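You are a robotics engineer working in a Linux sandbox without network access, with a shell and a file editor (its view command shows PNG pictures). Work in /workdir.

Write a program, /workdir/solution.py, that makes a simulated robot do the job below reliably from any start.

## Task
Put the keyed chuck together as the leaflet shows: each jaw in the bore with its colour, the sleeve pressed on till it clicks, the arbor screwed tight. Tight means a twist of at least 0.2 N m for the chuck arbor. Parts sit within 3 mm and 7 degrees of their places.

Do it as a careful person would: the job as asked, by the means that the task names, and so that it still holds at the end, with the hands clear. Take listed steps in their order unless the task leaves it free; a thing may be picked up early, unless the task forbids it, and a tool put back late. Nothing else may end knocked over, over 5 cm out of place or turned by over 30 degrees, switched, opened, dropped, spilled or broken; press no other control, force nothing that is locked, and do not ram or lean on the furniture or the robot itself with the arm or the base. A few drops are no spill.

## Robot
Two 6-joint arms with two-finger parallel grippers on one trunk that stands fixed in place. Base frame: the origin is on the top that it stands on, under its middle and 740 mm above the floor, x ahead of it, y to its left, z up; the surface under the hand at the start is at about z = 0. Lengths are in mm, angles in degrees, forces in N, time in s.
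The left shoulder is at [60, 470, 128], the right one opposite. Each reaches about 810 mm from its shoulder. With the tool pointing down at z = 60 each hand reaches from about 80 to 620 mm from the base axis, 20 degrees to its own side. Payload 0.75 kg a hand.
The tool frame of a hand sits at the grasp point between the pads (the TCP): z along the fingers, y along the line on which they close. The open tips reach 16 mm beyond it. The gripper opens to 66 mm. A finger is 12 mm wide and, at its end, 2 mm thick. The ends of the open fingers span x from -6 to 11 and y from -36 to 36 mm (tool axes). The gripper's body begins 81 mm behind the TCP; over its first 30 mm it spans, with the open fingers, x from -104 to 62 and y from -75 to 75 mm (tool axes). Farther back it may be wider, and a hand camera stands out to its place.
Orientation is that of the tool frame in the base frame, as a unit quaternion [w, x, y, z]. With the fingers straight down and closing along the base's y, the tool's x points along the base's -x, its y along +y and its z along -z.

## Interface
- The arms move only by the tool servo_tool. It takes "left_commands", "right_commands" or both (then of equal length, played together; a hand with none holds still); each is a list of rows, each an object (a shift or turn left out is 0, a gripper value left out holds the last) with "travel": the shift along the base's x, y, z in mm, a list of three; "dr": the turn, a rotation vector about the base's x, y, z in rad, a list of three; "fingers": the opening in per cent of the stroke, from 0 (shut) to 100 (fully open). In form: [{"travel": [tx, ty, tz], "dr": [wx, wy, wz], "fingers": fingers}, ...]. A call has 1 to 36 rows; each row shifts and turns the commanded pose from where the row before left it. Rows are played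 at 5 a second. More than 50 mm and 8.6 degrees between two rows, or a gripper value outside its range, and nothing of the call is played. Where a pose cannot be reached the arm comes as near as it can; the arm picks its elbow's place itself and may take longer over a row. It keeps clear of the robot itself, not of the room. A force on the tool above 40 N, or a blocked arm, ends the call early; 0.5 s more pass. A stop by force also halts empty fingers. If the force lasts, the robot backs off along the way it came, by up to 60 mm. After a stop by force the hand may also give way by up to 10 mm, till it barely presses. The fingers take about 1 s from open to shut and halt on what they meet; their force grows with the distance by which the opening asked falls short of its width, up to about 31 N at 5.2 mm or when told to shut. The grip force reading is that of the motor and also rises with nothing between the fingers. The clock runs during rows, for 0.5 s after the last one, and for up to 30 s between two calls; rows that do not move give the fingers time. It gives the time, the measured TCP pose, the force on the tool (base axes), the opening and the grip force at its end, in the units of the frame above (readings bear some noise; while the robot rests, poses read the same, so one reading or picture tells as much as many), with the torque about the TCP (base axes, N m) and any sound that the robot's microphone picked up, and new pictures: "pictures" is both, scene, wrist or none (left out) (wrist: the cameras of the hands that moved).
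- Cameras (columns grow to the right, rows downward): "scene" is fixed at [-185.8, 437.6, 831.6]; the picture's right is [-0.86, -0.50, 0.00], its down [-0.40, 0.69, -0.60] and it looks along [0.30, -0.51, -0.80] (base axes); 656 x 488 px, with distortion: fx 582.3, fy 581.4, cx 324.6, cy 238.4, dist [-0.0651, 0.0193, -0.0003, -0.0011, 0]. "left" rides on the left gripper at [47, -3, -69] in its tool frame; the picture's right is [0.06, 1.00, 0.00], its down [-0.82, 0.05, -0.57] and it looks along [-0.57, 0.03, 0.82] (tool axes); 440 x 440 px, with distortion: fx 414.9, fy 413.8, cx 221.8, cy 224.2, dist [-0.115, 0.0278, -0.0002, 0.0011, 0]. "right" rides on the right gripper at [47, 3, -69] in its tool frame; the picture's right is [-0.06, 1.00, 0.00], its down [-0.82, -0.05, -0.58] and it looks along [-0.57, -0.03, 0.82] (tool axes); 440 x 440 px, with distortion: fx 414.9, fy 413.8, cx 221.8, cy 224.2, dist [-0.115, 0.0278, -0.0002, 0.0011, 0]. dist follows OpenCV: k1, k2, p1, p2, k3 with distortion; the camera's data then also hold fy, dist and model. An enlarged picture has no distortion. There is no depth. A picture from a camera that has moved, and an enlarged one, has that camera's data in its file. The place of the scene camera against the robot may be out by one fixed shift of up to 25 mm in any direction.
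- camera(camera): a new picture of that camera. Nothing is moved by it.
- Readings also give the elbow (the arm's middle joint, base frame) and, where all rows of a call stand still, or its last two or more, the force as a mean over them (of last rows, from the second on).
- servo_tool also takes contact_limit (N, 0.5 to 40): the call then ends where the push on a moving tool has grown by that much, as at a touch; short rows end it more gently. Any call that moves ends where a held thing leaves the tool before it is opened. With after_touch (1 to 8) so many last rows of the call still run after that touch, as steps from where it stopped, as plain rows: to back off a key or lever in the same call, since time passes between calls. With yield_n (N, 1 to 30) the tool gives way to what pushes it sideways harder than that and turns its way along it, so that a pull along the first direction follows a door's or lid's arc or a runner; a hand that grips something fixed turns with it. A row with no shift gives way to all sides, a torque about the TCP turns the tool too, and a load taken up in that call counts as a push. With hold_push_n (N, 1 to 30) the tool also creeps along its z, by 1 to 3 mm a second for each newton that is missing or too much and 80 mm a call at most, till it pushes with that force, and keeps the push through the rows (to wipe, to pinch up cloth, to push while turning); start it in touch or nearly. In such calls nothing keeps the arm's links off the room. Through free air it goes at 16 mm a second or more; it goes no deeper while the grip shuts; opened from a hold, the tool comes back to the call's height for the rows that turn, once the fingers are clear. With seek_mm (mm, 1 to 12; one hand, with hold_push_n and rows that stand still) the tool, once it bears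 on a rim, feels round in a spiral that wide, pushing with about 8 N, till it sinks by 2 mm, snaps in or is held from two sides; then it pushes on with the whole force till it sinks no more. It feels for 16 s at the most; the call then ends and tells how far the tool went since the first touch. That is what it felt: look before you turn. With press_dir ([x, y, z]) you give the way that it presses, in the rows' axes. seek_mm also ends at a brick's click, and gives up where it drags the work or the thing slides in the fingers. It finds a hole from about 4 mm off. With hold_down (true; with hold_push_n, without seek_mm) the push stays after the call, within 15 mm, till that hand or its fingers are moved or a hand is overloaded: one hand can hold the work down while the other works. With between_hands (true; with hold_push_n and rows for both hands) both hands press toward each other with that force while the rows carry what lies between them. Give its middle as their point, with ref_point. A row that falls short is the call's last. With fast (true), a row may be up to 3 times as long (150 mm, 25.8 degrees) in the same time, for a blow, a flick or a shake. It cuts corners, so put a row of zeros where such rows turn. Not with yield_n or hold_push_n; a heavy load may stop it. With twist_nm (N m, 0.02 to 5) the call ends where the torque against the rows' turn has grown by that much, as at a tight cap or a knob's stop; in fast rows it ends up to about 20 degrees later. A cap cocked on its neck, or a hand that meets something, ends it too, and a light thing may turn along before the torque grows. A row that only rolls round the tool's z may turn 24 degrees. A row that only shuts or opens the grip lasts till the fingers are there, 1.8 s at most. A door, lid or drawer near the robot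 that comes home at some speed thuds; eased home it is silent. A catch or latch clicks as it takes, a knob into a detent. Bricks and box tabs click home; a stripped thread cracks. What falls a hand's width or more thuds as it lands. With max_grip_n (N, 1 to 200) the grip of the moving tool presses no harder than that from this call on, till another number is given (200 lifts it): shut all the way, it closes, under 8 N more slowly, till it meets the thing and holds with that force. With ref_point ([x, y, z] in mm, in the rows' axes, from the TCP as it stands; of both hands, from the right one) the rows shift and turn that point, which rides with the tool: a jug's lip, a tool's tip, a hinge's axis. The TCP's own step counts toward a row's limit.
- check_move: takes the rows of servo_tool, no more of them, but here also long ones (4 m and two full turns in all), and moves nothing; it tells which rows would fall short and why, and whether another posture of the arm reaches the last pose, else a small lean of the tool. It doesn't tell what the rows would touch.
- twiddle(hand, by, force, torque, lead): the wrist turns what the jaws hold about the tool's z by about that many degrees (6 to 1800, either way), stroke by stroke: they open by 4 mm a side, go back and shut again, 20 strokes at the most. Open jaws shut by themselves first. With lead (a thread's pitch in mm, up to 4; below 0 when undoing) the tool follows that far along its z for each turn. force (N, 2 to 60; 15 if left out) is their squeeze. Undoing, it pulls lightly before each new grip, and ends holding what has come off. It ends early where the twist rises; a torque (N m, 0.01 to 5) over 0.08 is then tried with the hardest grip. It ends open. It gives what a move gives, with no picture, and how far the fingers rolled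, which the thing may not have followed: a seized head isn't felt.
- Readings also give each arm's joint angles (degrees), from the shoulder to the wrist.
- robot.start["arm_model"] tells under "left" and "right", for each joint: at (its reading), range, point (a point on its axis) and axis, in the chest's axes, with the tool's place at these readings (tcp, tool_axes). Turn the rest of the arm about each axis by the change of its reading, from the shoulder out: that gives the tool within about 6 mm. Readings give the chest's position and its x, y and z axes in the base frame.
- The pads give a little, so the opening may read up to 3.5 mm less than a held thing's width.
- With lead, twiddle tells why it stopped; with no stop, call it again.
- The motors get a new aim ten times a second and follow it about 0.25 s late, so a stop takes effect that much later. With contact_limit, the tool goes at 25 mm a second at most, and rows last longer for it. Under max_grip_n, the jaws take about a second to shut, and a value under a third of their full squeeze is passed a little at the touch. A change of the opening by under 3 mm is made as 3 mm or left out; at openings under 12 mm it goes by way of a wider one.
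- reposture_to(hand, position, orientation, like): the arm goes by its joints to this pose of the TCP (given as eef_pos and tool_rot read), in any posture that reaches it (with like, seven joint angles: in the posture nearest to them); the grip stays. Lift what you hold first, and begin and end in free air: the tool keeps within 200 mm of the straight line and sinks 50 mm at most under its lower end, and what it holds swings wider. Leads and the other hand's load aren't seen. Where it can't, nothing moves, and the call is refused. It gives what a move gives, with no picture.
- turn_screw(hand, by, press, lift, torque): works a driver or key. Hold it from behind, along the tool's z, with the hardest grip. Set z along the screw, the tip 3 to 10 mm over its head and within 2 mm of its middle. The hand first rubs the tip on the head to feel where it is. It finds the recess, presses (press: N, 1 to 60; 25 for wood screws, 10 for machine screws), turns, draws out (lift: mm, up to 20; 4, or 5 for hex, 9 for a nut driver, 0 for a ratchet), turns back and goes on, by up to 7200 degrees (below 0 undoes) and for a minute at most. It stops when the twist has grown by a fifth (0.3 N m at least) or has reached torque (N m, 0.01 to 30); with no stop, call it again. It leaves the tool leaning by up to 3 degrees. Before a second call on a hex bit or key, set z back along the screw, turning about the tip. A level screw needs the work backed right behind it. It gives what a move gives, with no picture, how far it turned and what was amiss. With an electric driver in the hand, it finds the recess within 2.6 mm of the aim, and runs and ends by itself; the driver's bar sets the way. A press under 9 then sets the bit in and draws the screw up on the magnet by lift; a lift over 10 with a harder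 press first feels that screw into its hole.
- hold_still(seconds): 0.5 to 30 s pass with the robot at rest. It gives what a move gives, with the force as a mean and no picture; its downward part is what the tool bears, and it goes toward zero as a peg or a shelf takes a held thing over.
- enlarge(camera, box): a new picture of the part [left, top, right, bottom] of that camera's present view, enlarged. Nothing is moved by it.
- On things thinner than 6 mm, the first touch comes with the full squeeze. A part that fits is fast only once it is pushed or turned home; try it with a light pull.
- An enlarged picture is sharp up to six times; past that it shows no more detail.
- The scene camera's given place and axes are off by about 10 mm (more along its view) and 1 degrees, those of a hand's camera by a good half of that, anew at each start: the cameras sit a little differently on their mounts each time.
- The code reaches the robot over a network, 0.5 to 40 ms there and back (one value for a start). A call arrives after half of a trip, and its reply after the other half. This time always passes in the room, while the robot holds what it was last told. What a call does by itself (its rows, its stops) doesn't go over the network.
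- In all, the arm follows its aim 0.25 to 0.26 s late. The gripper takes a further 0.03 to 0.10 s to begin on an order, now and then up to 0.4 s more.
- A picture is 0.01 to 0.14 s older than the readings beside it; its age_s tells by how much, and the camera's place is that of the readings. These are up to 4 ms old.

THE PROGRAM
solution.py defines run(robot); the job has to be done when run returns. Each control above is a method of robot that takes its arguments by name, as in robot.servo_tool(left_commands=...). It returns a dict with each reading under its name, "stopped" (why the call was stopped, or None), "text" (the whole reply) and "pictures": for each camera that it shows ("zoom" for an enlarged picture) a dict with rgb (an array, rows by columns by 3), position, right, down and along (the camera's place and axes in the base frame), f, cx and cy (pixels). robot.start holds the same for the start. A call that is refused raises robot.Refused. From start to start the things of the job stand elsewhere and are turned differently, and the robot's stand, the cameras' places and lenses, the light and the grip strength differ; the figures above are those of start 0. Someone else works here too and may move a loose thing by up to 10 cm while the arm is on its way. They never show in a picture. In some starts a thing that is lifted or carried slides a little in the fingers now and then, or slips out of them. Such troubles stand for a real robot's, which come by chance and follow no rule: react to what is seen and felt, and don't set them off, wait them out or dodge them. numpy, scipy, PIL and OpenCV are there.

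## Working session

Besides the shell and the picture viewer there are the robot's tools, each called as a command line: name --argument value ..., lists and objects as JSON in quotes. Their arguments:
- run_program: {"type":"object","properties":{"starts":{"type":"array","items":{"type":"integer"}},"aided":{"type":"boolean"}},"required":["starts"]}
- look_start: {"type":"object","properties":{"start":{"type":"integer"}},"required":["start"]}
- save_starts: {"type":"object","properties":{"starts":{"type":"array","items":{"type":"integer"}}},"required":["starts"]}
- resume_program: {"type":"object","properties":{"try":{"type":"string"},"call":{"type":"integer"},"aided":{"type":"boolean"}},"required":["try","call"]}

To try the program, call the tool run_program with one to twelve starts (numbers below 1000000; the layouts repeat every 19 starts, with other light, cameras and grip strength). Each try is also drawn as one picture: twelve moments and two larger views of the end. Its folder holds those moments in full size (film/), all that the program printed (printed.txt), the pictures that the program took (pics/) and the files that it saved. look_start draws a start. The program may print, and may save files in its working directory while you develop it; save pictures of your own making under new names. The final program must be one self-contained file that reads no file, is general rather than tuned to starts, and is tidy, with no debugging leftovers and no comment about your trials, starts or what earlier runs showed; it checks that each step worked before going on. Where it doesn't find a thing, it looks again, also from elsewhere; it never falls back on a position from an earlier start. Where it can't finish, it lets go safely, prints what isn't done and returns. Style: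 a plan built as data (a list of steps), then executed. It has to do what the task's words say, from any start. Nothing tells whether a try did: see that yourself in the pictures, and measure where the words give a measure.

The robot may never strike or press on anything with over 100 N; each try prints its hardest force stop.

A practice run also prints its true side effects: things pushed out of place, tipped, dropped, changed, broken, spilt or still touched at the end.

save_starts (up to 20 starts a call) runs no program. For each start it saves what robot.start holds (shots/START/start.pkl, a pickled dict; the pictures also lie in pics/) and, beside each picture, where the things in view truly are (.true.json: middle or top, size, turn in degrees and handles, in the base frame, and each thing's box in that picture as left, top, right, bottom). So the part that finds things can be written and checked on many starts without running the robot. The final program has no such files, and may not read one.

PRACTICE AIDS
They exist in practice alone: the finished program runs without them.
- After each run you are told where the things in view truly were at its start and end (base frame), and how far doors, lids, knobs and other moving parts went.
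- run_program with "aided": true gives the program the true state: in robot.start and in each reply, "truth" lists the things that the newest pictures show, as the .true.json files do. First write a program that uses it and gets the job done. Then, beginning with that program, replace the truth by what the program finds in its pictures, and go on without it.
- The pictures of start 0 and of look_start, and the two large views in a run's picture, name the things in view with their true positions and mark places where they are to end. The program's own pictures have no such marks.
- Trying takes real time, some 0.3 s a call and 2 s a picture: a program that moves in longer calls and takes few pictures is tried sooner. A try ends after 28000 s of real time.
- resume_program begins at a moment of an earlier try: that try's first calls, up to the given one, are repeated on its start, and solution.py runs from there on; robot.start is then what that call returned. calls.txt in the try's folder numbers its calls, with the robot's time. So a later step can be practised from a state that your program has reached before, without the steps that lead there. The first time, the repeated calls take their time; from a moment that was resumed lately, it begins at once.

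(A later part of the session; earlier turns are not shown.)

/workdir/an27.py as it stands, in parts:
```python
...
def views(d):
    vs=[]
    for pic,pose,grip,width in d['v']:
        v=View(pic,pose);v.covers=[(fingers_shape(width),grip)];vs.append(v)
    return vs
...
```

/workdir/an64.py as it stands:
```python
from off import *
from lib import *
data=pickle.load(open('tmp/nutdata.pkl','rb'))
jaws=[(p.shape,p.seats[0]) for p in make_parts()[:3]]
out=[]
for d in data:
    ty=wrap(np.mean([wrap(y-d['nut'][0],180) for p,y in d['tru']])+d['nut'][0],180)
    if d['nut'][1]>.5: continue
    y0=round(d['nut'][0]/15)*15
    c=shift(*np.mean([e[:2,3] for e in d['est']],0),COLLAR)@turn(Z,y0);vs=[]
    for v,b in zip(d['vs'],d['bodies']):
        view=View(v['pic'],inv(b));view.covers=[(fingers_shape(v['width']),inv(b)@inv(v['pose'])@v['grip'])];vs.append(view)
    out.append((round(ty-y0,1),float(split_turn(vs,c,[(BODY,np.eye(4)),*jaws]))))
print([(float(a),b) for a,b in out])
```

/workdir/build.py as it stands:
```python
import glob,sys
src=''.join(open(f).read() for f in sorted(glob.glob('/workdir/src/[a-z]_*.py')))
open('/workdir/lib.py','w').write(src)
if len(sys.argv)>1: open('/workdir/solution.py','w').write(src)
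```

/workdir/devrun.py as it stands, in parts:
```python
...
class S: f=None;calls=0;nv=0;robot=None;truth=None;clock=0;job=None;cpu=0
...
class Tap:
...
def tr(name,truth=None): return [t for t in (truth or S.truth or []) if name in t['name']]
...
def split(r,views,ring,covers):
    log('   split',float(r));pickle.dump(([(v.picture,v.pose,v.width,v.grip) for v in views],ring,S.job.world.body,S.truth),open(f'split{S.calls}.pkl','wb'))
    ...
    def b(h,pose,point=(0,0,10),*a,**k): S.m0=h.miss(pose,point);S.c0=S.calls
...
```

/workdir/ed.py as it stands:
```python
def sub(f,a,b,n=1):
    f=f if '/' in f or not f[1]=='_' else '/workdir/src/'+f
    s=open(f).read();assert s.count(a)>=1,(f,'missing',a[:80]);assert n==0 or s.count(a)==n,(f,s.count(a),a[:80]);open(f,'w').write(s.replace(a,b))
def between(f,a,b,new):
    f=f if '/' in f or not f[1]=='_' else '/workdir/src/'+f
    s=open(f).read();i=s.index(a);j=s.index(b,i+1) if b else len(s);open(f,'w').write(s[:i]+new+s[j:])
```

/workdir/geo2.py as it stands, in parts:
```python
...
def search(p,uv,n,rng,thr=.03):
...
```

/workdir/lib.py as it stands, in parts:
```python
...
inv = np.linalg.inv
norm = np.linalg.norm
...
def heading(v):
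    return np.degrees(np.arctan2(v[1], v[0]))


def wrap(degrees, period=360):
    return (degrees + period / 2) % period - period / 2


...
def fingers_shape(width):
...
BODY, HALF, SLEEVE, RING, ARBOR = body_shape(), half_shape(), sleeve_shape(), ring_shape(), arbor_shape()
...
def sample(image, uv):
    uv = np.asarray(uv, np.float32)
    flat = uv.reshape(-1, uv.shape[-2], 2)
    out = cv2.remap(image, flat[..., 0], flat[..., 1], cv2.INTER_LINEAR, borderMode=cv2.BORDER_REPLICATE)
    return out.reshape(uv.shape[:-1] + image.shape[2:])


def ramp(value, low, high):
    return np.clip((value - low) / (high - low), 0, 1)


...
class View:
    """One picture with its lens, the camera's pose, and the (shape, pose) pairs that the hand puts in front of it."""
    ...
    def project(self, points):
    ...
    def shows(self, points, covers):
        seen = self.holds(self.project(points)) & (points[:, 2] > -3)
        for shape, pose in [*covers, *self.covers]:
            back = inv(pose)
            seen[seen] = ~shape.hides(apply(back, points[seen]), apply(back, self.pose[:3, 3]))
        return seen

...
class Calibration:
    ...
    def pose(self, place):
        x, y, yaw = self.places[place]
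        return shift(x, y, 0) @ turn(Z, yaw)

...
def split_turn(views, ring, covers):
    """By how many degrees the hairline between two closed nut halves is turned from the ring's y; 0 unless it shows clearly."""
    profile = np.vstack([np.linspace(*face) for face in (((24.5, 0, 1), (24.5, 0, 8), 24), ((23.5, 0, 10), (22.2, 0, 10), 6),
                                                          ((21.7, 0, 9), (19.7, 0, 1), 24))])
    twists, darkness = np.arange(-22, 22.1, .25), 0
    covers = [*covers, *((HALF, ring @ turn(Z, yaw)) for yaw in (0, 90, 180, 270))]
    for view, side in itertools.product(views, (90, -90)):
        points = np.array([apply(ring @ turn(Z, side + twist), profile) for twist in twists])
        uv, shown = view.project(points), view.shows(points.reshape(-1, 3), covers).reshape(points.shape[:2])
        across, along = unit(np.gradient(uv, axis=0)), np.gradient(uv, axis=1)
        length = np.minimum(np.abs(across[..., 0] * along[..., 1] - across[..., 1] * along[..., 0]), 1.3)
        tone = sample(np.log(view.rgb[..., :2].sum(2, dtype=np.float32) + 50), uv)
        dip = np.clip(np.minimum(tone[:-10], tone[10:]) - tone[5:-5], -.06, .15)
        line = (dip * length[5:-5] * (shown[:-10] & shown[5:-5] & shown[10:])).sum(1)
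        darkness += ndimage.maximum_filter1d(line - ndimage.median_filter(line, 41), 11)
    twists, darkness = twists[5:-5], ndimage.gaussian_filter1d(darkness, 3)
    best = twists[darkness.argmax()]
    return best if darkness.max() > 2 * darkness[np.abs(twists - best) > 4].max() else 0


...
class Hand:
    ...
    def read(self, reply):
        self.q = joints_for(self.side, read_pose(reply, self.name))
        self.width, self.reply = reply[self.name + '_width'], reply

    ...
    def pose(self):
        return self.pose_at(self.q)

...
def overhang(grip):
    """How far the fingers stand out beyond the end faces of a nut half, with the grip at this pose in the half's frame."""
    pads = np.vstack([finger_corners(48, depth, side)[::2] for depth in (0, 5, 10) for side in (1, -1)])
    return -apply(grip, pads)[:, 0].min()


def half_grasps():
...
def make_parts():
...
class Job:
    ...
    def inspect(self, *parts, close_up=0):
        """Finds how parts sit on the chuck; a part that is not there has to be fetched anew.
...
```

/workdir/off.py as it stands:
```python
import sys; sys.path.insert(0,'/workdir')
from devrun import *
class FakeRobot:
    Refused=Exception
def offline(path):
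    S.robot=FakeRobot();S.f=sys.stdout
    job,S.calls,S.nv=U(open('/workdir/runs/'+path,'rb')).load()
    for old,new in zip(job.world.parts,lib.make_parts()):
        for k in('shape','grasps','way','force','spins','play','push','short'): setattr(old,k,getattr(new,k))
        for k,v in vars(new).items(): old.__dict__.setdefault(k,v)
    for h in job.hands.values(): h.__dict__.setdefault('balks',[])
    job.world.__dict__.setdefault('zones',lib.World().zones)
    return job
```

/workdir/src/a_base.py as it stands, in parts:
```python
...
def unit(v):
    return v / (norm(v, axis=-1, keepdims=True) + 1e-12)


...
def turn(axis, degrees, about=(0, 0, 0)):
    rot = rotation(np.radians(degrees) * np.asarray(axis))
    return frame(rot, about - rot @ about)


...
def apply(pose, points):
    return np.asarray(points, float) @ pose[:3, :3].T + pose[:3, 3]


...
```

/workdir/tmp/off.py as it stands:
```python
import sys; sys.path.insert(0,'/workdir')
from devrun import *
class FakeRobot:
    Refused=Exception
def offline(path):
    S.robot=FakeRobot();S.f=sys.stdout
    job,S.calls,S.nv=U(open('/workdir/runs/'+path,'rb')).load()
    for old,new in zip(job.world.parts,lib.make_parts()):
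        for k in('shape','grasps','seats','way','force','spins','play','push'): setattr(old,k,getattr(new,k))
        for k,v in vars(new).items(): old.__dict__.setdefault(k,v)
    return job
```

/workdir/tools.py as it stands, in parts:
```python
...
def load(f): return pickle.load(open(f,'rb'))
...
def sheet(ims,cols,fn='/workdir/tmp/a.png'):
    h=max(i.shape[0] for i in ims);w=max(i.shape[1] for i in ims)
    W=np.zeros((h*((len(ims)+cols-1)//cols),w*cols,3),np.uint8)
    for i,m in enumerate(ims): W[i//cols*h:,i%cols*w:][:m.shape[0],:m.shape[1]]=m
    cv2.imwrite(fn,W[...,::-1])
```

View /workdir/tmp/a.png

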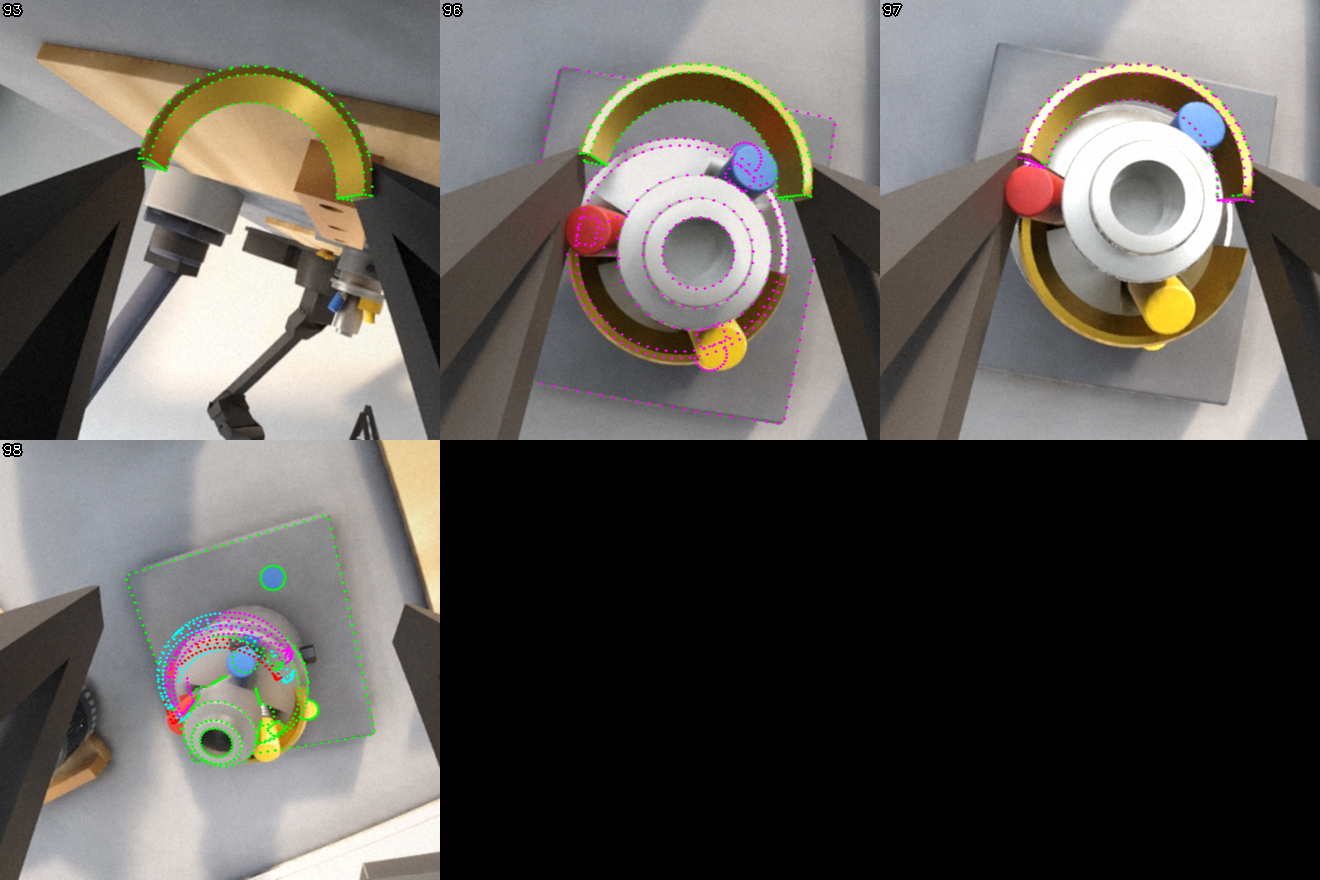

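```bash
cd /workdir; cat > an65.py <<'E'
from off import *
from lib import *
import glob
gs=[g for g in half_grasps() if g.final and g.pose[2,2]<-.3]
tab={}
for g in gs:
    if abs(g.pose[0,1])<.01 and g.pose[1,1]>0:
        tab.setdefault(round(np.degrees(np.arctan2(g.pose[0,2],-g.pose[2,2]))),[]).append(round(overhang(g.pose),1))
for k in sorted(tab): print(k,[float(x) for x in tab[k]])
for d in sorted(glob.glob('runs/0[56]*')):
    if not os.path.exists(d+'/fits.pkl'): continue
    L=open(d+'/out.txt').read().split('\n');F=None
    for i,l in enumerate(L):
        if 'seated second' not in l: continue
        j=next((k for k in range(i,0,-1) if 'let_go' in L[k]),None)
        if j is None or i-j>4: continue
        n=int(re.search(r'v\[(\d+)\]',next(x for x in L[j::-1] if 'fit_hold' in x)).group(1))
        v=load(f'{d}/v{n:03d}.pkl');F=F or load(d+'/fits.pkl')
        if not v['truth']: continue
        S.truth=v['truth'];b=tr('chuck body');hs=tr('half')
        if not b or len(hs)<2: continue
        H=[p for k,s,p,w in F if k==n and s=='HALF'][-1];hold=inv(v['grip'])@v['pose']@H;g=inv(hold)
        hs.sort(key=lambda t:t['centre'][2])
        r=[norm(np.array(t['centre'][:2])-b[0]['centre'][:2])-12.2 for t in hs]
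        print(d[5:],'pitch',round(np.degrees(np.arctan2(g[0,2],-g[2,2]))),'over',round(overhang(g),1),'out1,out2',np.round(r,1),'z',hs[1]['centre'][2],'FELL' if any('not on the chuck' in x for x in L[i:i+90]) else '')
E
python an65.py
```

```text
-68 [3.5, 2.7, 1.9, 2.1, 1.3, 0.5]
-60 [4.1, 3.1, 2.1, 2.8, 1.8, 0.8]
-53 [4.6, 3.3, 2.1, 3.4, 2.1, 0.9]
-45 [4.9, 3.5, 2.1, 3.9, 2.4, 1.0]
-38 [5.1, 3.6, 2.0, 4.2, 2.6, 1.1]
-30 [5.2, 3.5, 1.8, 4.5, 2.8, 1.0]
-23 [5.2, 3.3, 1.5, 4.6, 2.8, 0.9]
-15 [5.0, 3.1, 1.1, 4.6, 2.7, 0.7]
-7 [5.6, 3.6, 1.6, 5.4, 3.4, 1.5]
0 [6.5, 4.5, 2.5, 6.5, 4.5, 2.5]
7 [7.2, 5.2, 3.2, 7.4, 5.4, 3.4]
15 [7.7, 5.8, 3.8, 8.1, 6.2, 4.2]
23 [8.1, 6.2, 4.4, 8.6, 6.8, 4.9]
30 [8.2, 6.5, 4.7, 9.0, 7.2, 5.5]
38 [8.2, 6.6, 5.0, 9.1, 7.5, 5.9]
45 [7.9, 6.5, 5.1, 9.0, 7.6, 6.2]
53 [7.5, 6.3, 5.1, 8.7, 7.5, 6.3]
60 [6.9, 5.9, 4.9, 8.2, 7.2, 6.2]
68 [6.2, 5.4, 4.6, 7.6, 6.8, 6.0]
050_start46 pitch 9 over 2.8 out1,out2 [0.6 0.8] z 70.0 
050_start50 pitch -7 over 4.8 out1,out2 [1.8 1. ] z 69.0 
050_start51 pitch 14 over 9.4 out1,out2 [2.4 4.9] z 68.0 
050_start52 pitch -13 over 3.9 out1,out2 [2.1 1.1] z 68.0 
050_start55 pitch 30 over 5.3 out1,out2 [0.2 3.1] z 71.0 
050_start56 pitch 30 over 5.1 out1,out2 [0.3 4.4] z 70.0 
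050_start57 pitch -31 over 4.4 out1,out2 [3.  1.4] z 70.0 
054_start38 pitch 31 over 4.6 out1,out2 [0.8 3. ] z 70.0 
056_start62 pitch 22 over 6.8 out1,out2 [-0.   5.1] z 71.0 
056_start64 pitch 22 over 5.5 out1,out2 [-0.2  3.4] z 69.0 
056_start65 pitch 16 over 3.0 out1,out2 [0.  2.6] z 68.0 
056_start66 pitch -21 over 3.0 out1,out2 [1.7 0.6] z 69.0 
056_start67 pitch 1 over 3.0 out1,out2 [1.1 0.4] z 69.0 
056_start68 pitch 14 over 5.1 out1,out2 [-0.2  2.8] z 68.0 
056_start69 pitch -21 over 3.5 out1,out2 [1.9 1. ] z 71.0 
056_start71 pitch -15 over 3.8 out1,out2 [ 2.9 -0. ] z 68.0 
057_start63 pitch 37 over 7.6 out1,out2 [2.1 3. ] z 68.0 
057_start64 pitch 37 over 5.1 out1,out2 [0.4 3.3] z 70.0 
057_start70 pitch 15 over 9.1 out1,out2 [1.7 4.9] z 71.0 
057_start72 pitch 36 over -2.8 out1,out2 [0.4 2.4] z 69.0 
057_start73 pitch -30 over 4.5 out1,out2 [2.4 1. ] z 69.0 
057_start74 pitch 30 over 4.2 out1,out2 [0.8 2.8] z 70.0 
057_start75 pitch 31 over 5.8 out1,out2 [-0.1  4.4] z 70.0 
057_start76 pitch -29 over 4.3 out1,out2 [1.7 1.4] z 69.0 
062_start74 pitch 50 over 6.9 out1,out2 [1.4 6.2] z 70.0 FELL
062_start74 pitch 24 over 8.6 out1,out2 [2.  2.7] z 70.0 
063_start77 pitch 36 over 5.7 out1,out2 [2.1 3.5] z 69.0 
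063_start78 pitch 16 over 4.6 out1,out2 [-0.1  3.5] z 70.0 
063_start79 pitch 38 over 5.8 out1,out2 [0.  3.6] z 71.0 
063_start80 pitch -23 over 3.7 out1,out2 [1.4 0.8] z 68.0 
063_start85 pitch -21 over 3.3 out1,out2 [1.7 1.4] z 71.0 
063_start86 pitch 37 over 13.8 out1,out2 [3.8 7.7] z 70.0 FELL
063_start90 pitch -15 over 4.2 out1,out2 [4.9 1.9] z 69.0 
063_start93 pitch 30 over 5.6 out1,out2 [0.2 3.3] z 71.0 
```

```bash
cd /workdir; cat > an66.py <<'E'
from off import *
from lib import *
import glob,lib,inspect
jaws=[(p.shape,p.seats[0]) for p in make_parts()[:3]]
src=inspect.getsource(split_turn).replace('return best if','global dbg;dbg=(best,darkness.max(),darkness[np.abs(twists-best)>4].max());return best if')
for a in sys.argv[2:]: src=src.replace(*a.split('=>'))
exec(src)
ims=[]
for f in sorted(glob.glob('runs/'+sys.argv[1]+'*/split*.pkl')):
    vs,ring,body,truth=load(f);views=[]
    for pic,pose,wd,grip in vs:
        v=View(pic,pose);v.covers=[(fingers_shape(wd),grip)];views.append(v)
    r=split_turn(views,ring,[(BODY,body)]+[(s,body@p) for s,p in jaws])
    y0=heading((inv(body)@ring)[:3,0]);ty='?'
    if truth:
        S.truth=truth;ty=[round(wrap(t['yaw']-tr('chuck body')[0]['yaw']-y0,180),1) for t in tr('half')]
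    print(f[5:],'ring',round(y0,1),'true',ty,'->',r,np.round(dbg,2))
    ims+=[v.rgb for v in views]
sheet(ims[:12],4)
E
python an66.py 063
```

```text
063_start77/split299.pkl ring 0.8 true [np.float64(-1.8), np.float64(1.2)] -> 0 [-1.5   2.17  1.91]
063_start78/split339.pkl ring 179.4 true [np.float64(1.6), np.float64(0.6)] -> 0.25 [0.25 3.64 1.4 ]
063_start79/split290.pkl ring 180.0 true [np.float64(0.0), np.float64(0.0)] -> 0 [0.5  5.8  3.38]
063_start80/split282.pkl ring 178.7 true [np.float64(1.3), np.float64(2.3)] -> 0 [2.25 1.8  0.97]
063_start85/split310.pkl ring 180.0 true [np.float64(0.0), np.float64(-1.0)] -> -1.5 [-1.5   5.78  1.76]
063_start90/split304.pkl ring 179.2 true [np.float64(2.8), np.float64(2.8)] -> 5.0 [5.   3.51 0.94]
063_start90/split324.pkl ring 180.0 true [np.float64(-3.0), np.float64(-3.0)] -> -2.75 [-2.75  8.47  1.88]
063_start93/split295.pkl ring 0.0 true [np.float64(2.0), np.float64(1.0)] -> 1.0 [1.   3.41 1.06]
```

View /workdir/tmp/a.png

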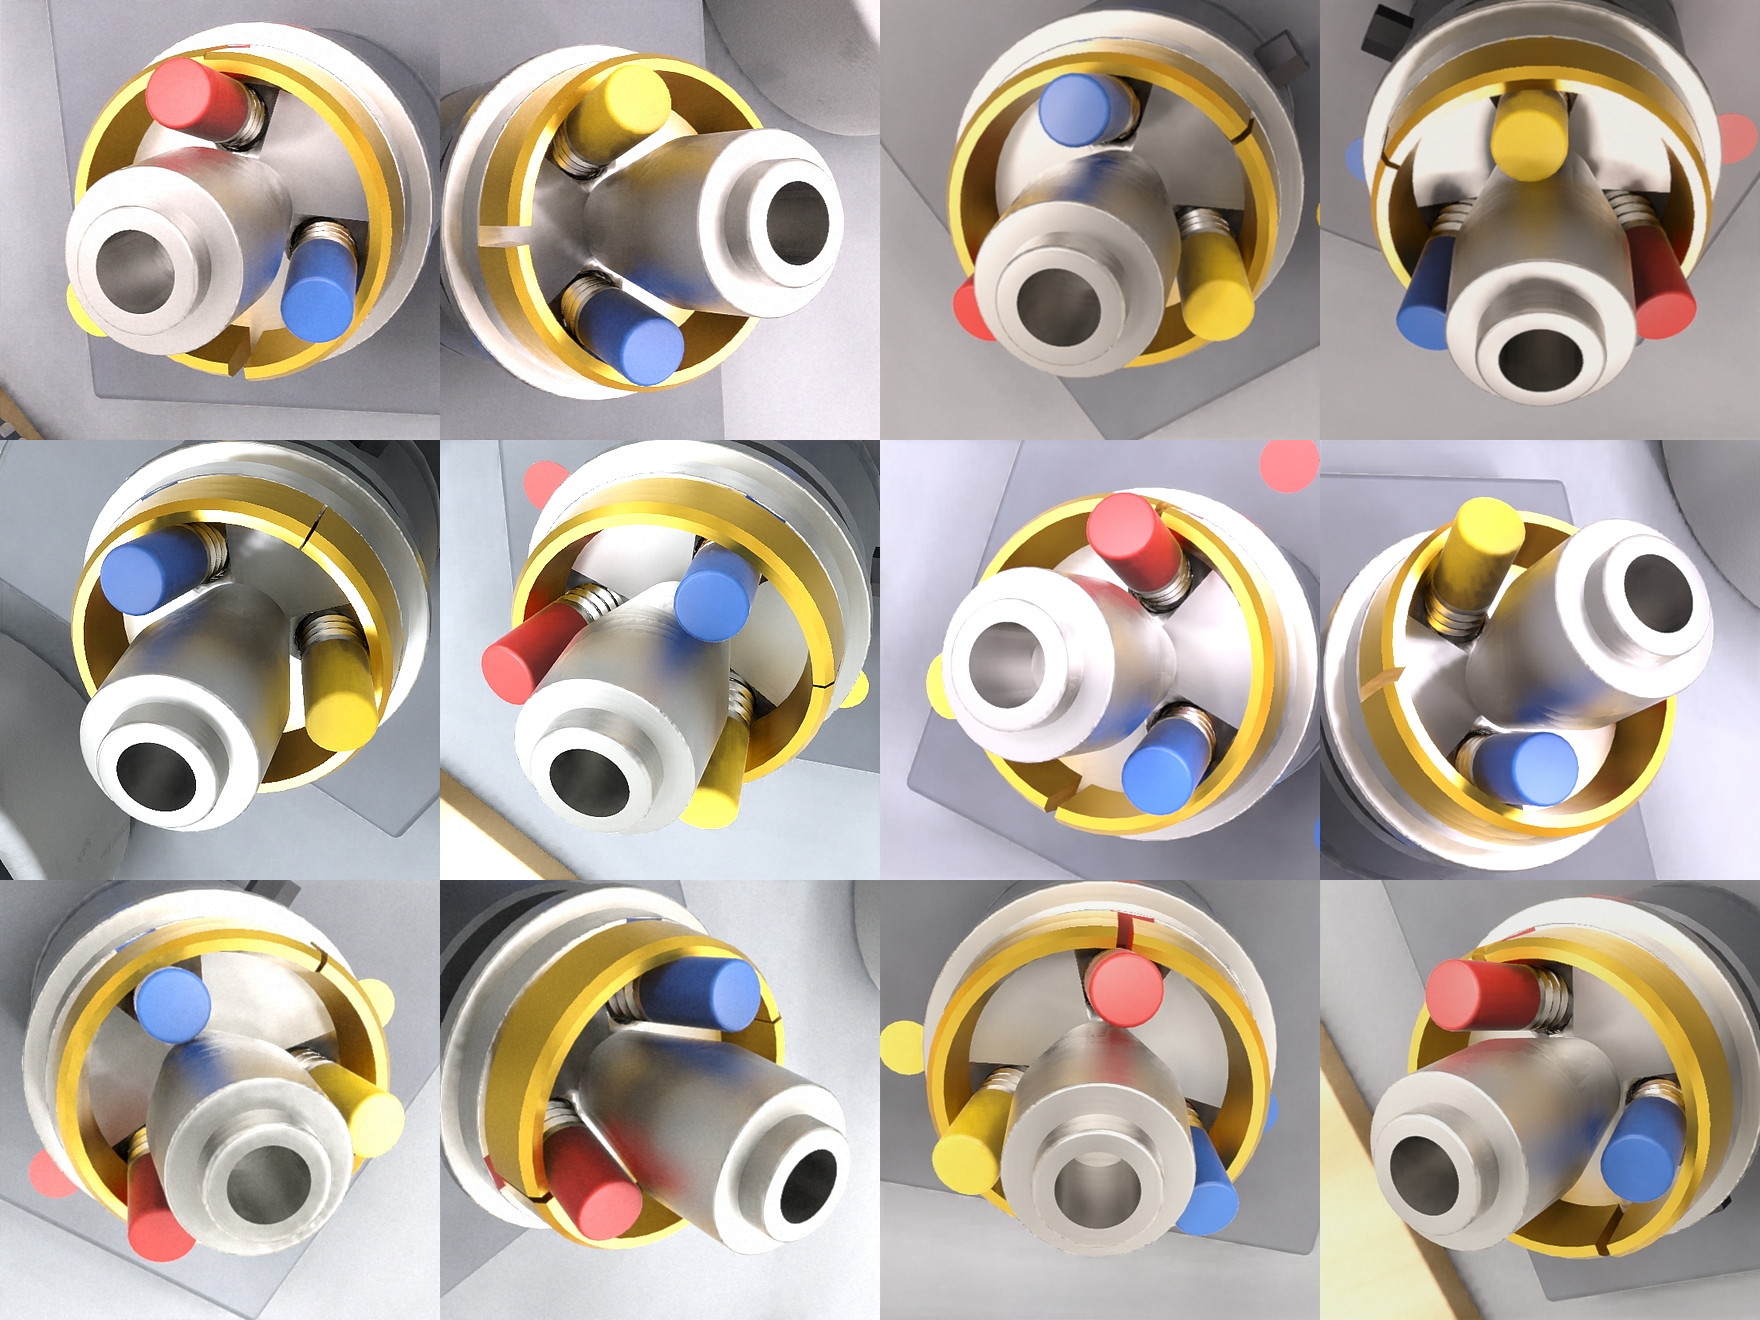

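```bash
cd /workdir; python - <<'E'
from ed import *
between('e_find.py','def split_turn','def find_flat','''def split_turn(views, ring, covers):
    """By how many degrees the slit between two closed nut halves is turned from the ring's y; 0 unless it shows clearly."""
    faces = ((24.5, 0, 1), (24.5, 0, 8), 24), ((23.5, 0, 10), (22.2, 0, 10), 6), ((21.7, 0, 9), (19.7, 0, 1), 24)
    profile, twists, marks = np.vstack([np.linspace(*face) for face in faces]), np.arange(-22, 22.1, .25), 0
    covers = [*covers, *((HALF, ring @ turn(Z, yaw)) for yaw in (0, 90, 180, 270))]
    for view, side in itertools.product(views, (90, -90)):
        points = np.array([apply(ring @ turn(Z, side + twist), profile) for twist in twists])
        uv, shown = view.project(points), view.shows(points.reshape(-1, 3), covers).reshape(points.shape[:2])
        across, along = unit(np.gradient(uv, axis=0)), np.gradient(uv, axis=1)
        length = np.minimum(np.abs(across[..., 0] * along[..., 1] - across[..., 1] * along[..., 0]), 1.3)
        tone = ndimage.uniform_filter1d(sample(view.tone, uv), 3, axis=1)
        bend = ramp(norm(ndimage.gaussian_filter1d(tone, 2, axis=0, order=2), axis=2), .003, .02)
        marks += (bend * length * ndimage.minimum_filter(shown, (13, 3))).sum(1)
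    marks = ndimage.gaussian_filter1d(marks, 8)
    best = twists[marks.argmax()]
    return best if marks.max() > 2 * marks[np.abs(twists - best) > 7].max() else 0


''')
E
python build.py; sed -i 's/darkness/marks/g; s/twists-best)>4/twists-best)>7/; /^sheet/d' an66.py; python an66.py 063 | sed 's/np.float64//g'; python an64.py
```

```text
063_start77/split299.pkl ring 0.8 true [(-1.8), (1.2)] -> 0 [ 2.75 35.63 21.92]
063_start78/split339.pkl ring 179.4 true [(1.6), (0.6)] -> 0 [ 0.5  24.47 14.79]
063_start79/split290.pkl ring 180.0 true [(0.0), (0.0)] -> 0 [ 0.5  27.72 19.18]
063_start80/split282.pkl ring 178.7 true [(1.3), (2.3)] -> 0 [ 1.75 36.96 25.28]
063_start85/split310.pkl ring 180.0 true [(0.0), (-1.0)] -> 0 [-1.   32.75 16.53]
063_start90/split304.pkl ring 179.2 true [(2.8), (2.8)] -> 1.0 [ 1.   40.94 17.86]
063_start90/split324.pkl ring 180.0 true [(-3.0), (-3.0)] -> -2.5 [-2.5  40.1   5.43]
063_start93/split295.pkl ring 0.0 true [(2.0), (1.0)] -> 1.25 [ 1.25 20.24  6.41]
[(0.5, 0.5), (1.0, -0.5), (0.0, 0.5), (-0.5, 0.75), (0.0, -0.25), (5.0, 22.0), (-2.5, 0.0), (-1.0, -1.0), (2.5, -0.25), (-2.5, 0.0), (-1.5, -0.25), (0.0, 0.0), (-3.0, 0.0), (-2.0, -2.5), (0.5, 0.5), (0.0, -0.5), (0.0, 0.5), (0.0, 0.0), (1.0, 0.0), (0.0, 0.25), (-3.0, 0.0), (-6.5, -9.75), (2.0, 0.0), (2.0, 0.25), (0.0, 0.0), (-1.0, 0.0), (0.0, 0.0), (-3.5, -3.0)]
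```

```bash
cd /workdir; ls; wc -l src/*
```

```text
__pycache__
an1.py
an10.py
an11.py
an12.py
an13.py
an14.py
an15.py
an16.py
an17.py
an18.py
an19.py
an2.py
an20.py
an21.py
an22.py
an23.py
an24.py
an24b.py
an25.py
an25b.py
an26.py
an27.py
an28.py
an29.py
an3.py
an30.py
an31.py
an32.py
an33.py
an34.py
an35.py
an36.py
an37.py
an38.py
an39.py
an4.py
an40.py
an41.py
an42.py
an43.py
an44.py
an45.py
an46.py
an47.py
an48.py
an49.py
an5.py
an50.py
an51.py
an52.py
an53.py
an54.py
an55.py
an56.py
an57.py
an58.py
an59.py
an6.py
an60.py
an61.py
an62.py
an63.py
an64.py
an65.py
an66.py
an7.py
an8.py
an9.py
build.py
dev.py
devrun.py
e1.py
ed.py
full.py
geo1.py
geo2.py
geo3.py
geo4.py
geo5.py
geo6.py
held.py
lib.py
mont.py
n
nutdata.py
o
off.py
pics
plan19.py
pp
rescan.py
runs
s
sends.py
shots
show.py
solution.py
src
start0
survey.py
t.py
t2.py
t3.py
tmp
tools.py
    93 src/a_base.py
   244 src/b_shapes.py
   284 src/c_vision.py
   158 src/d_model.py
   137 src/e_find.py
   214 src/f_hand.py
   468 src/g_world.py
   710 src/h_job.py
  2308 total
```

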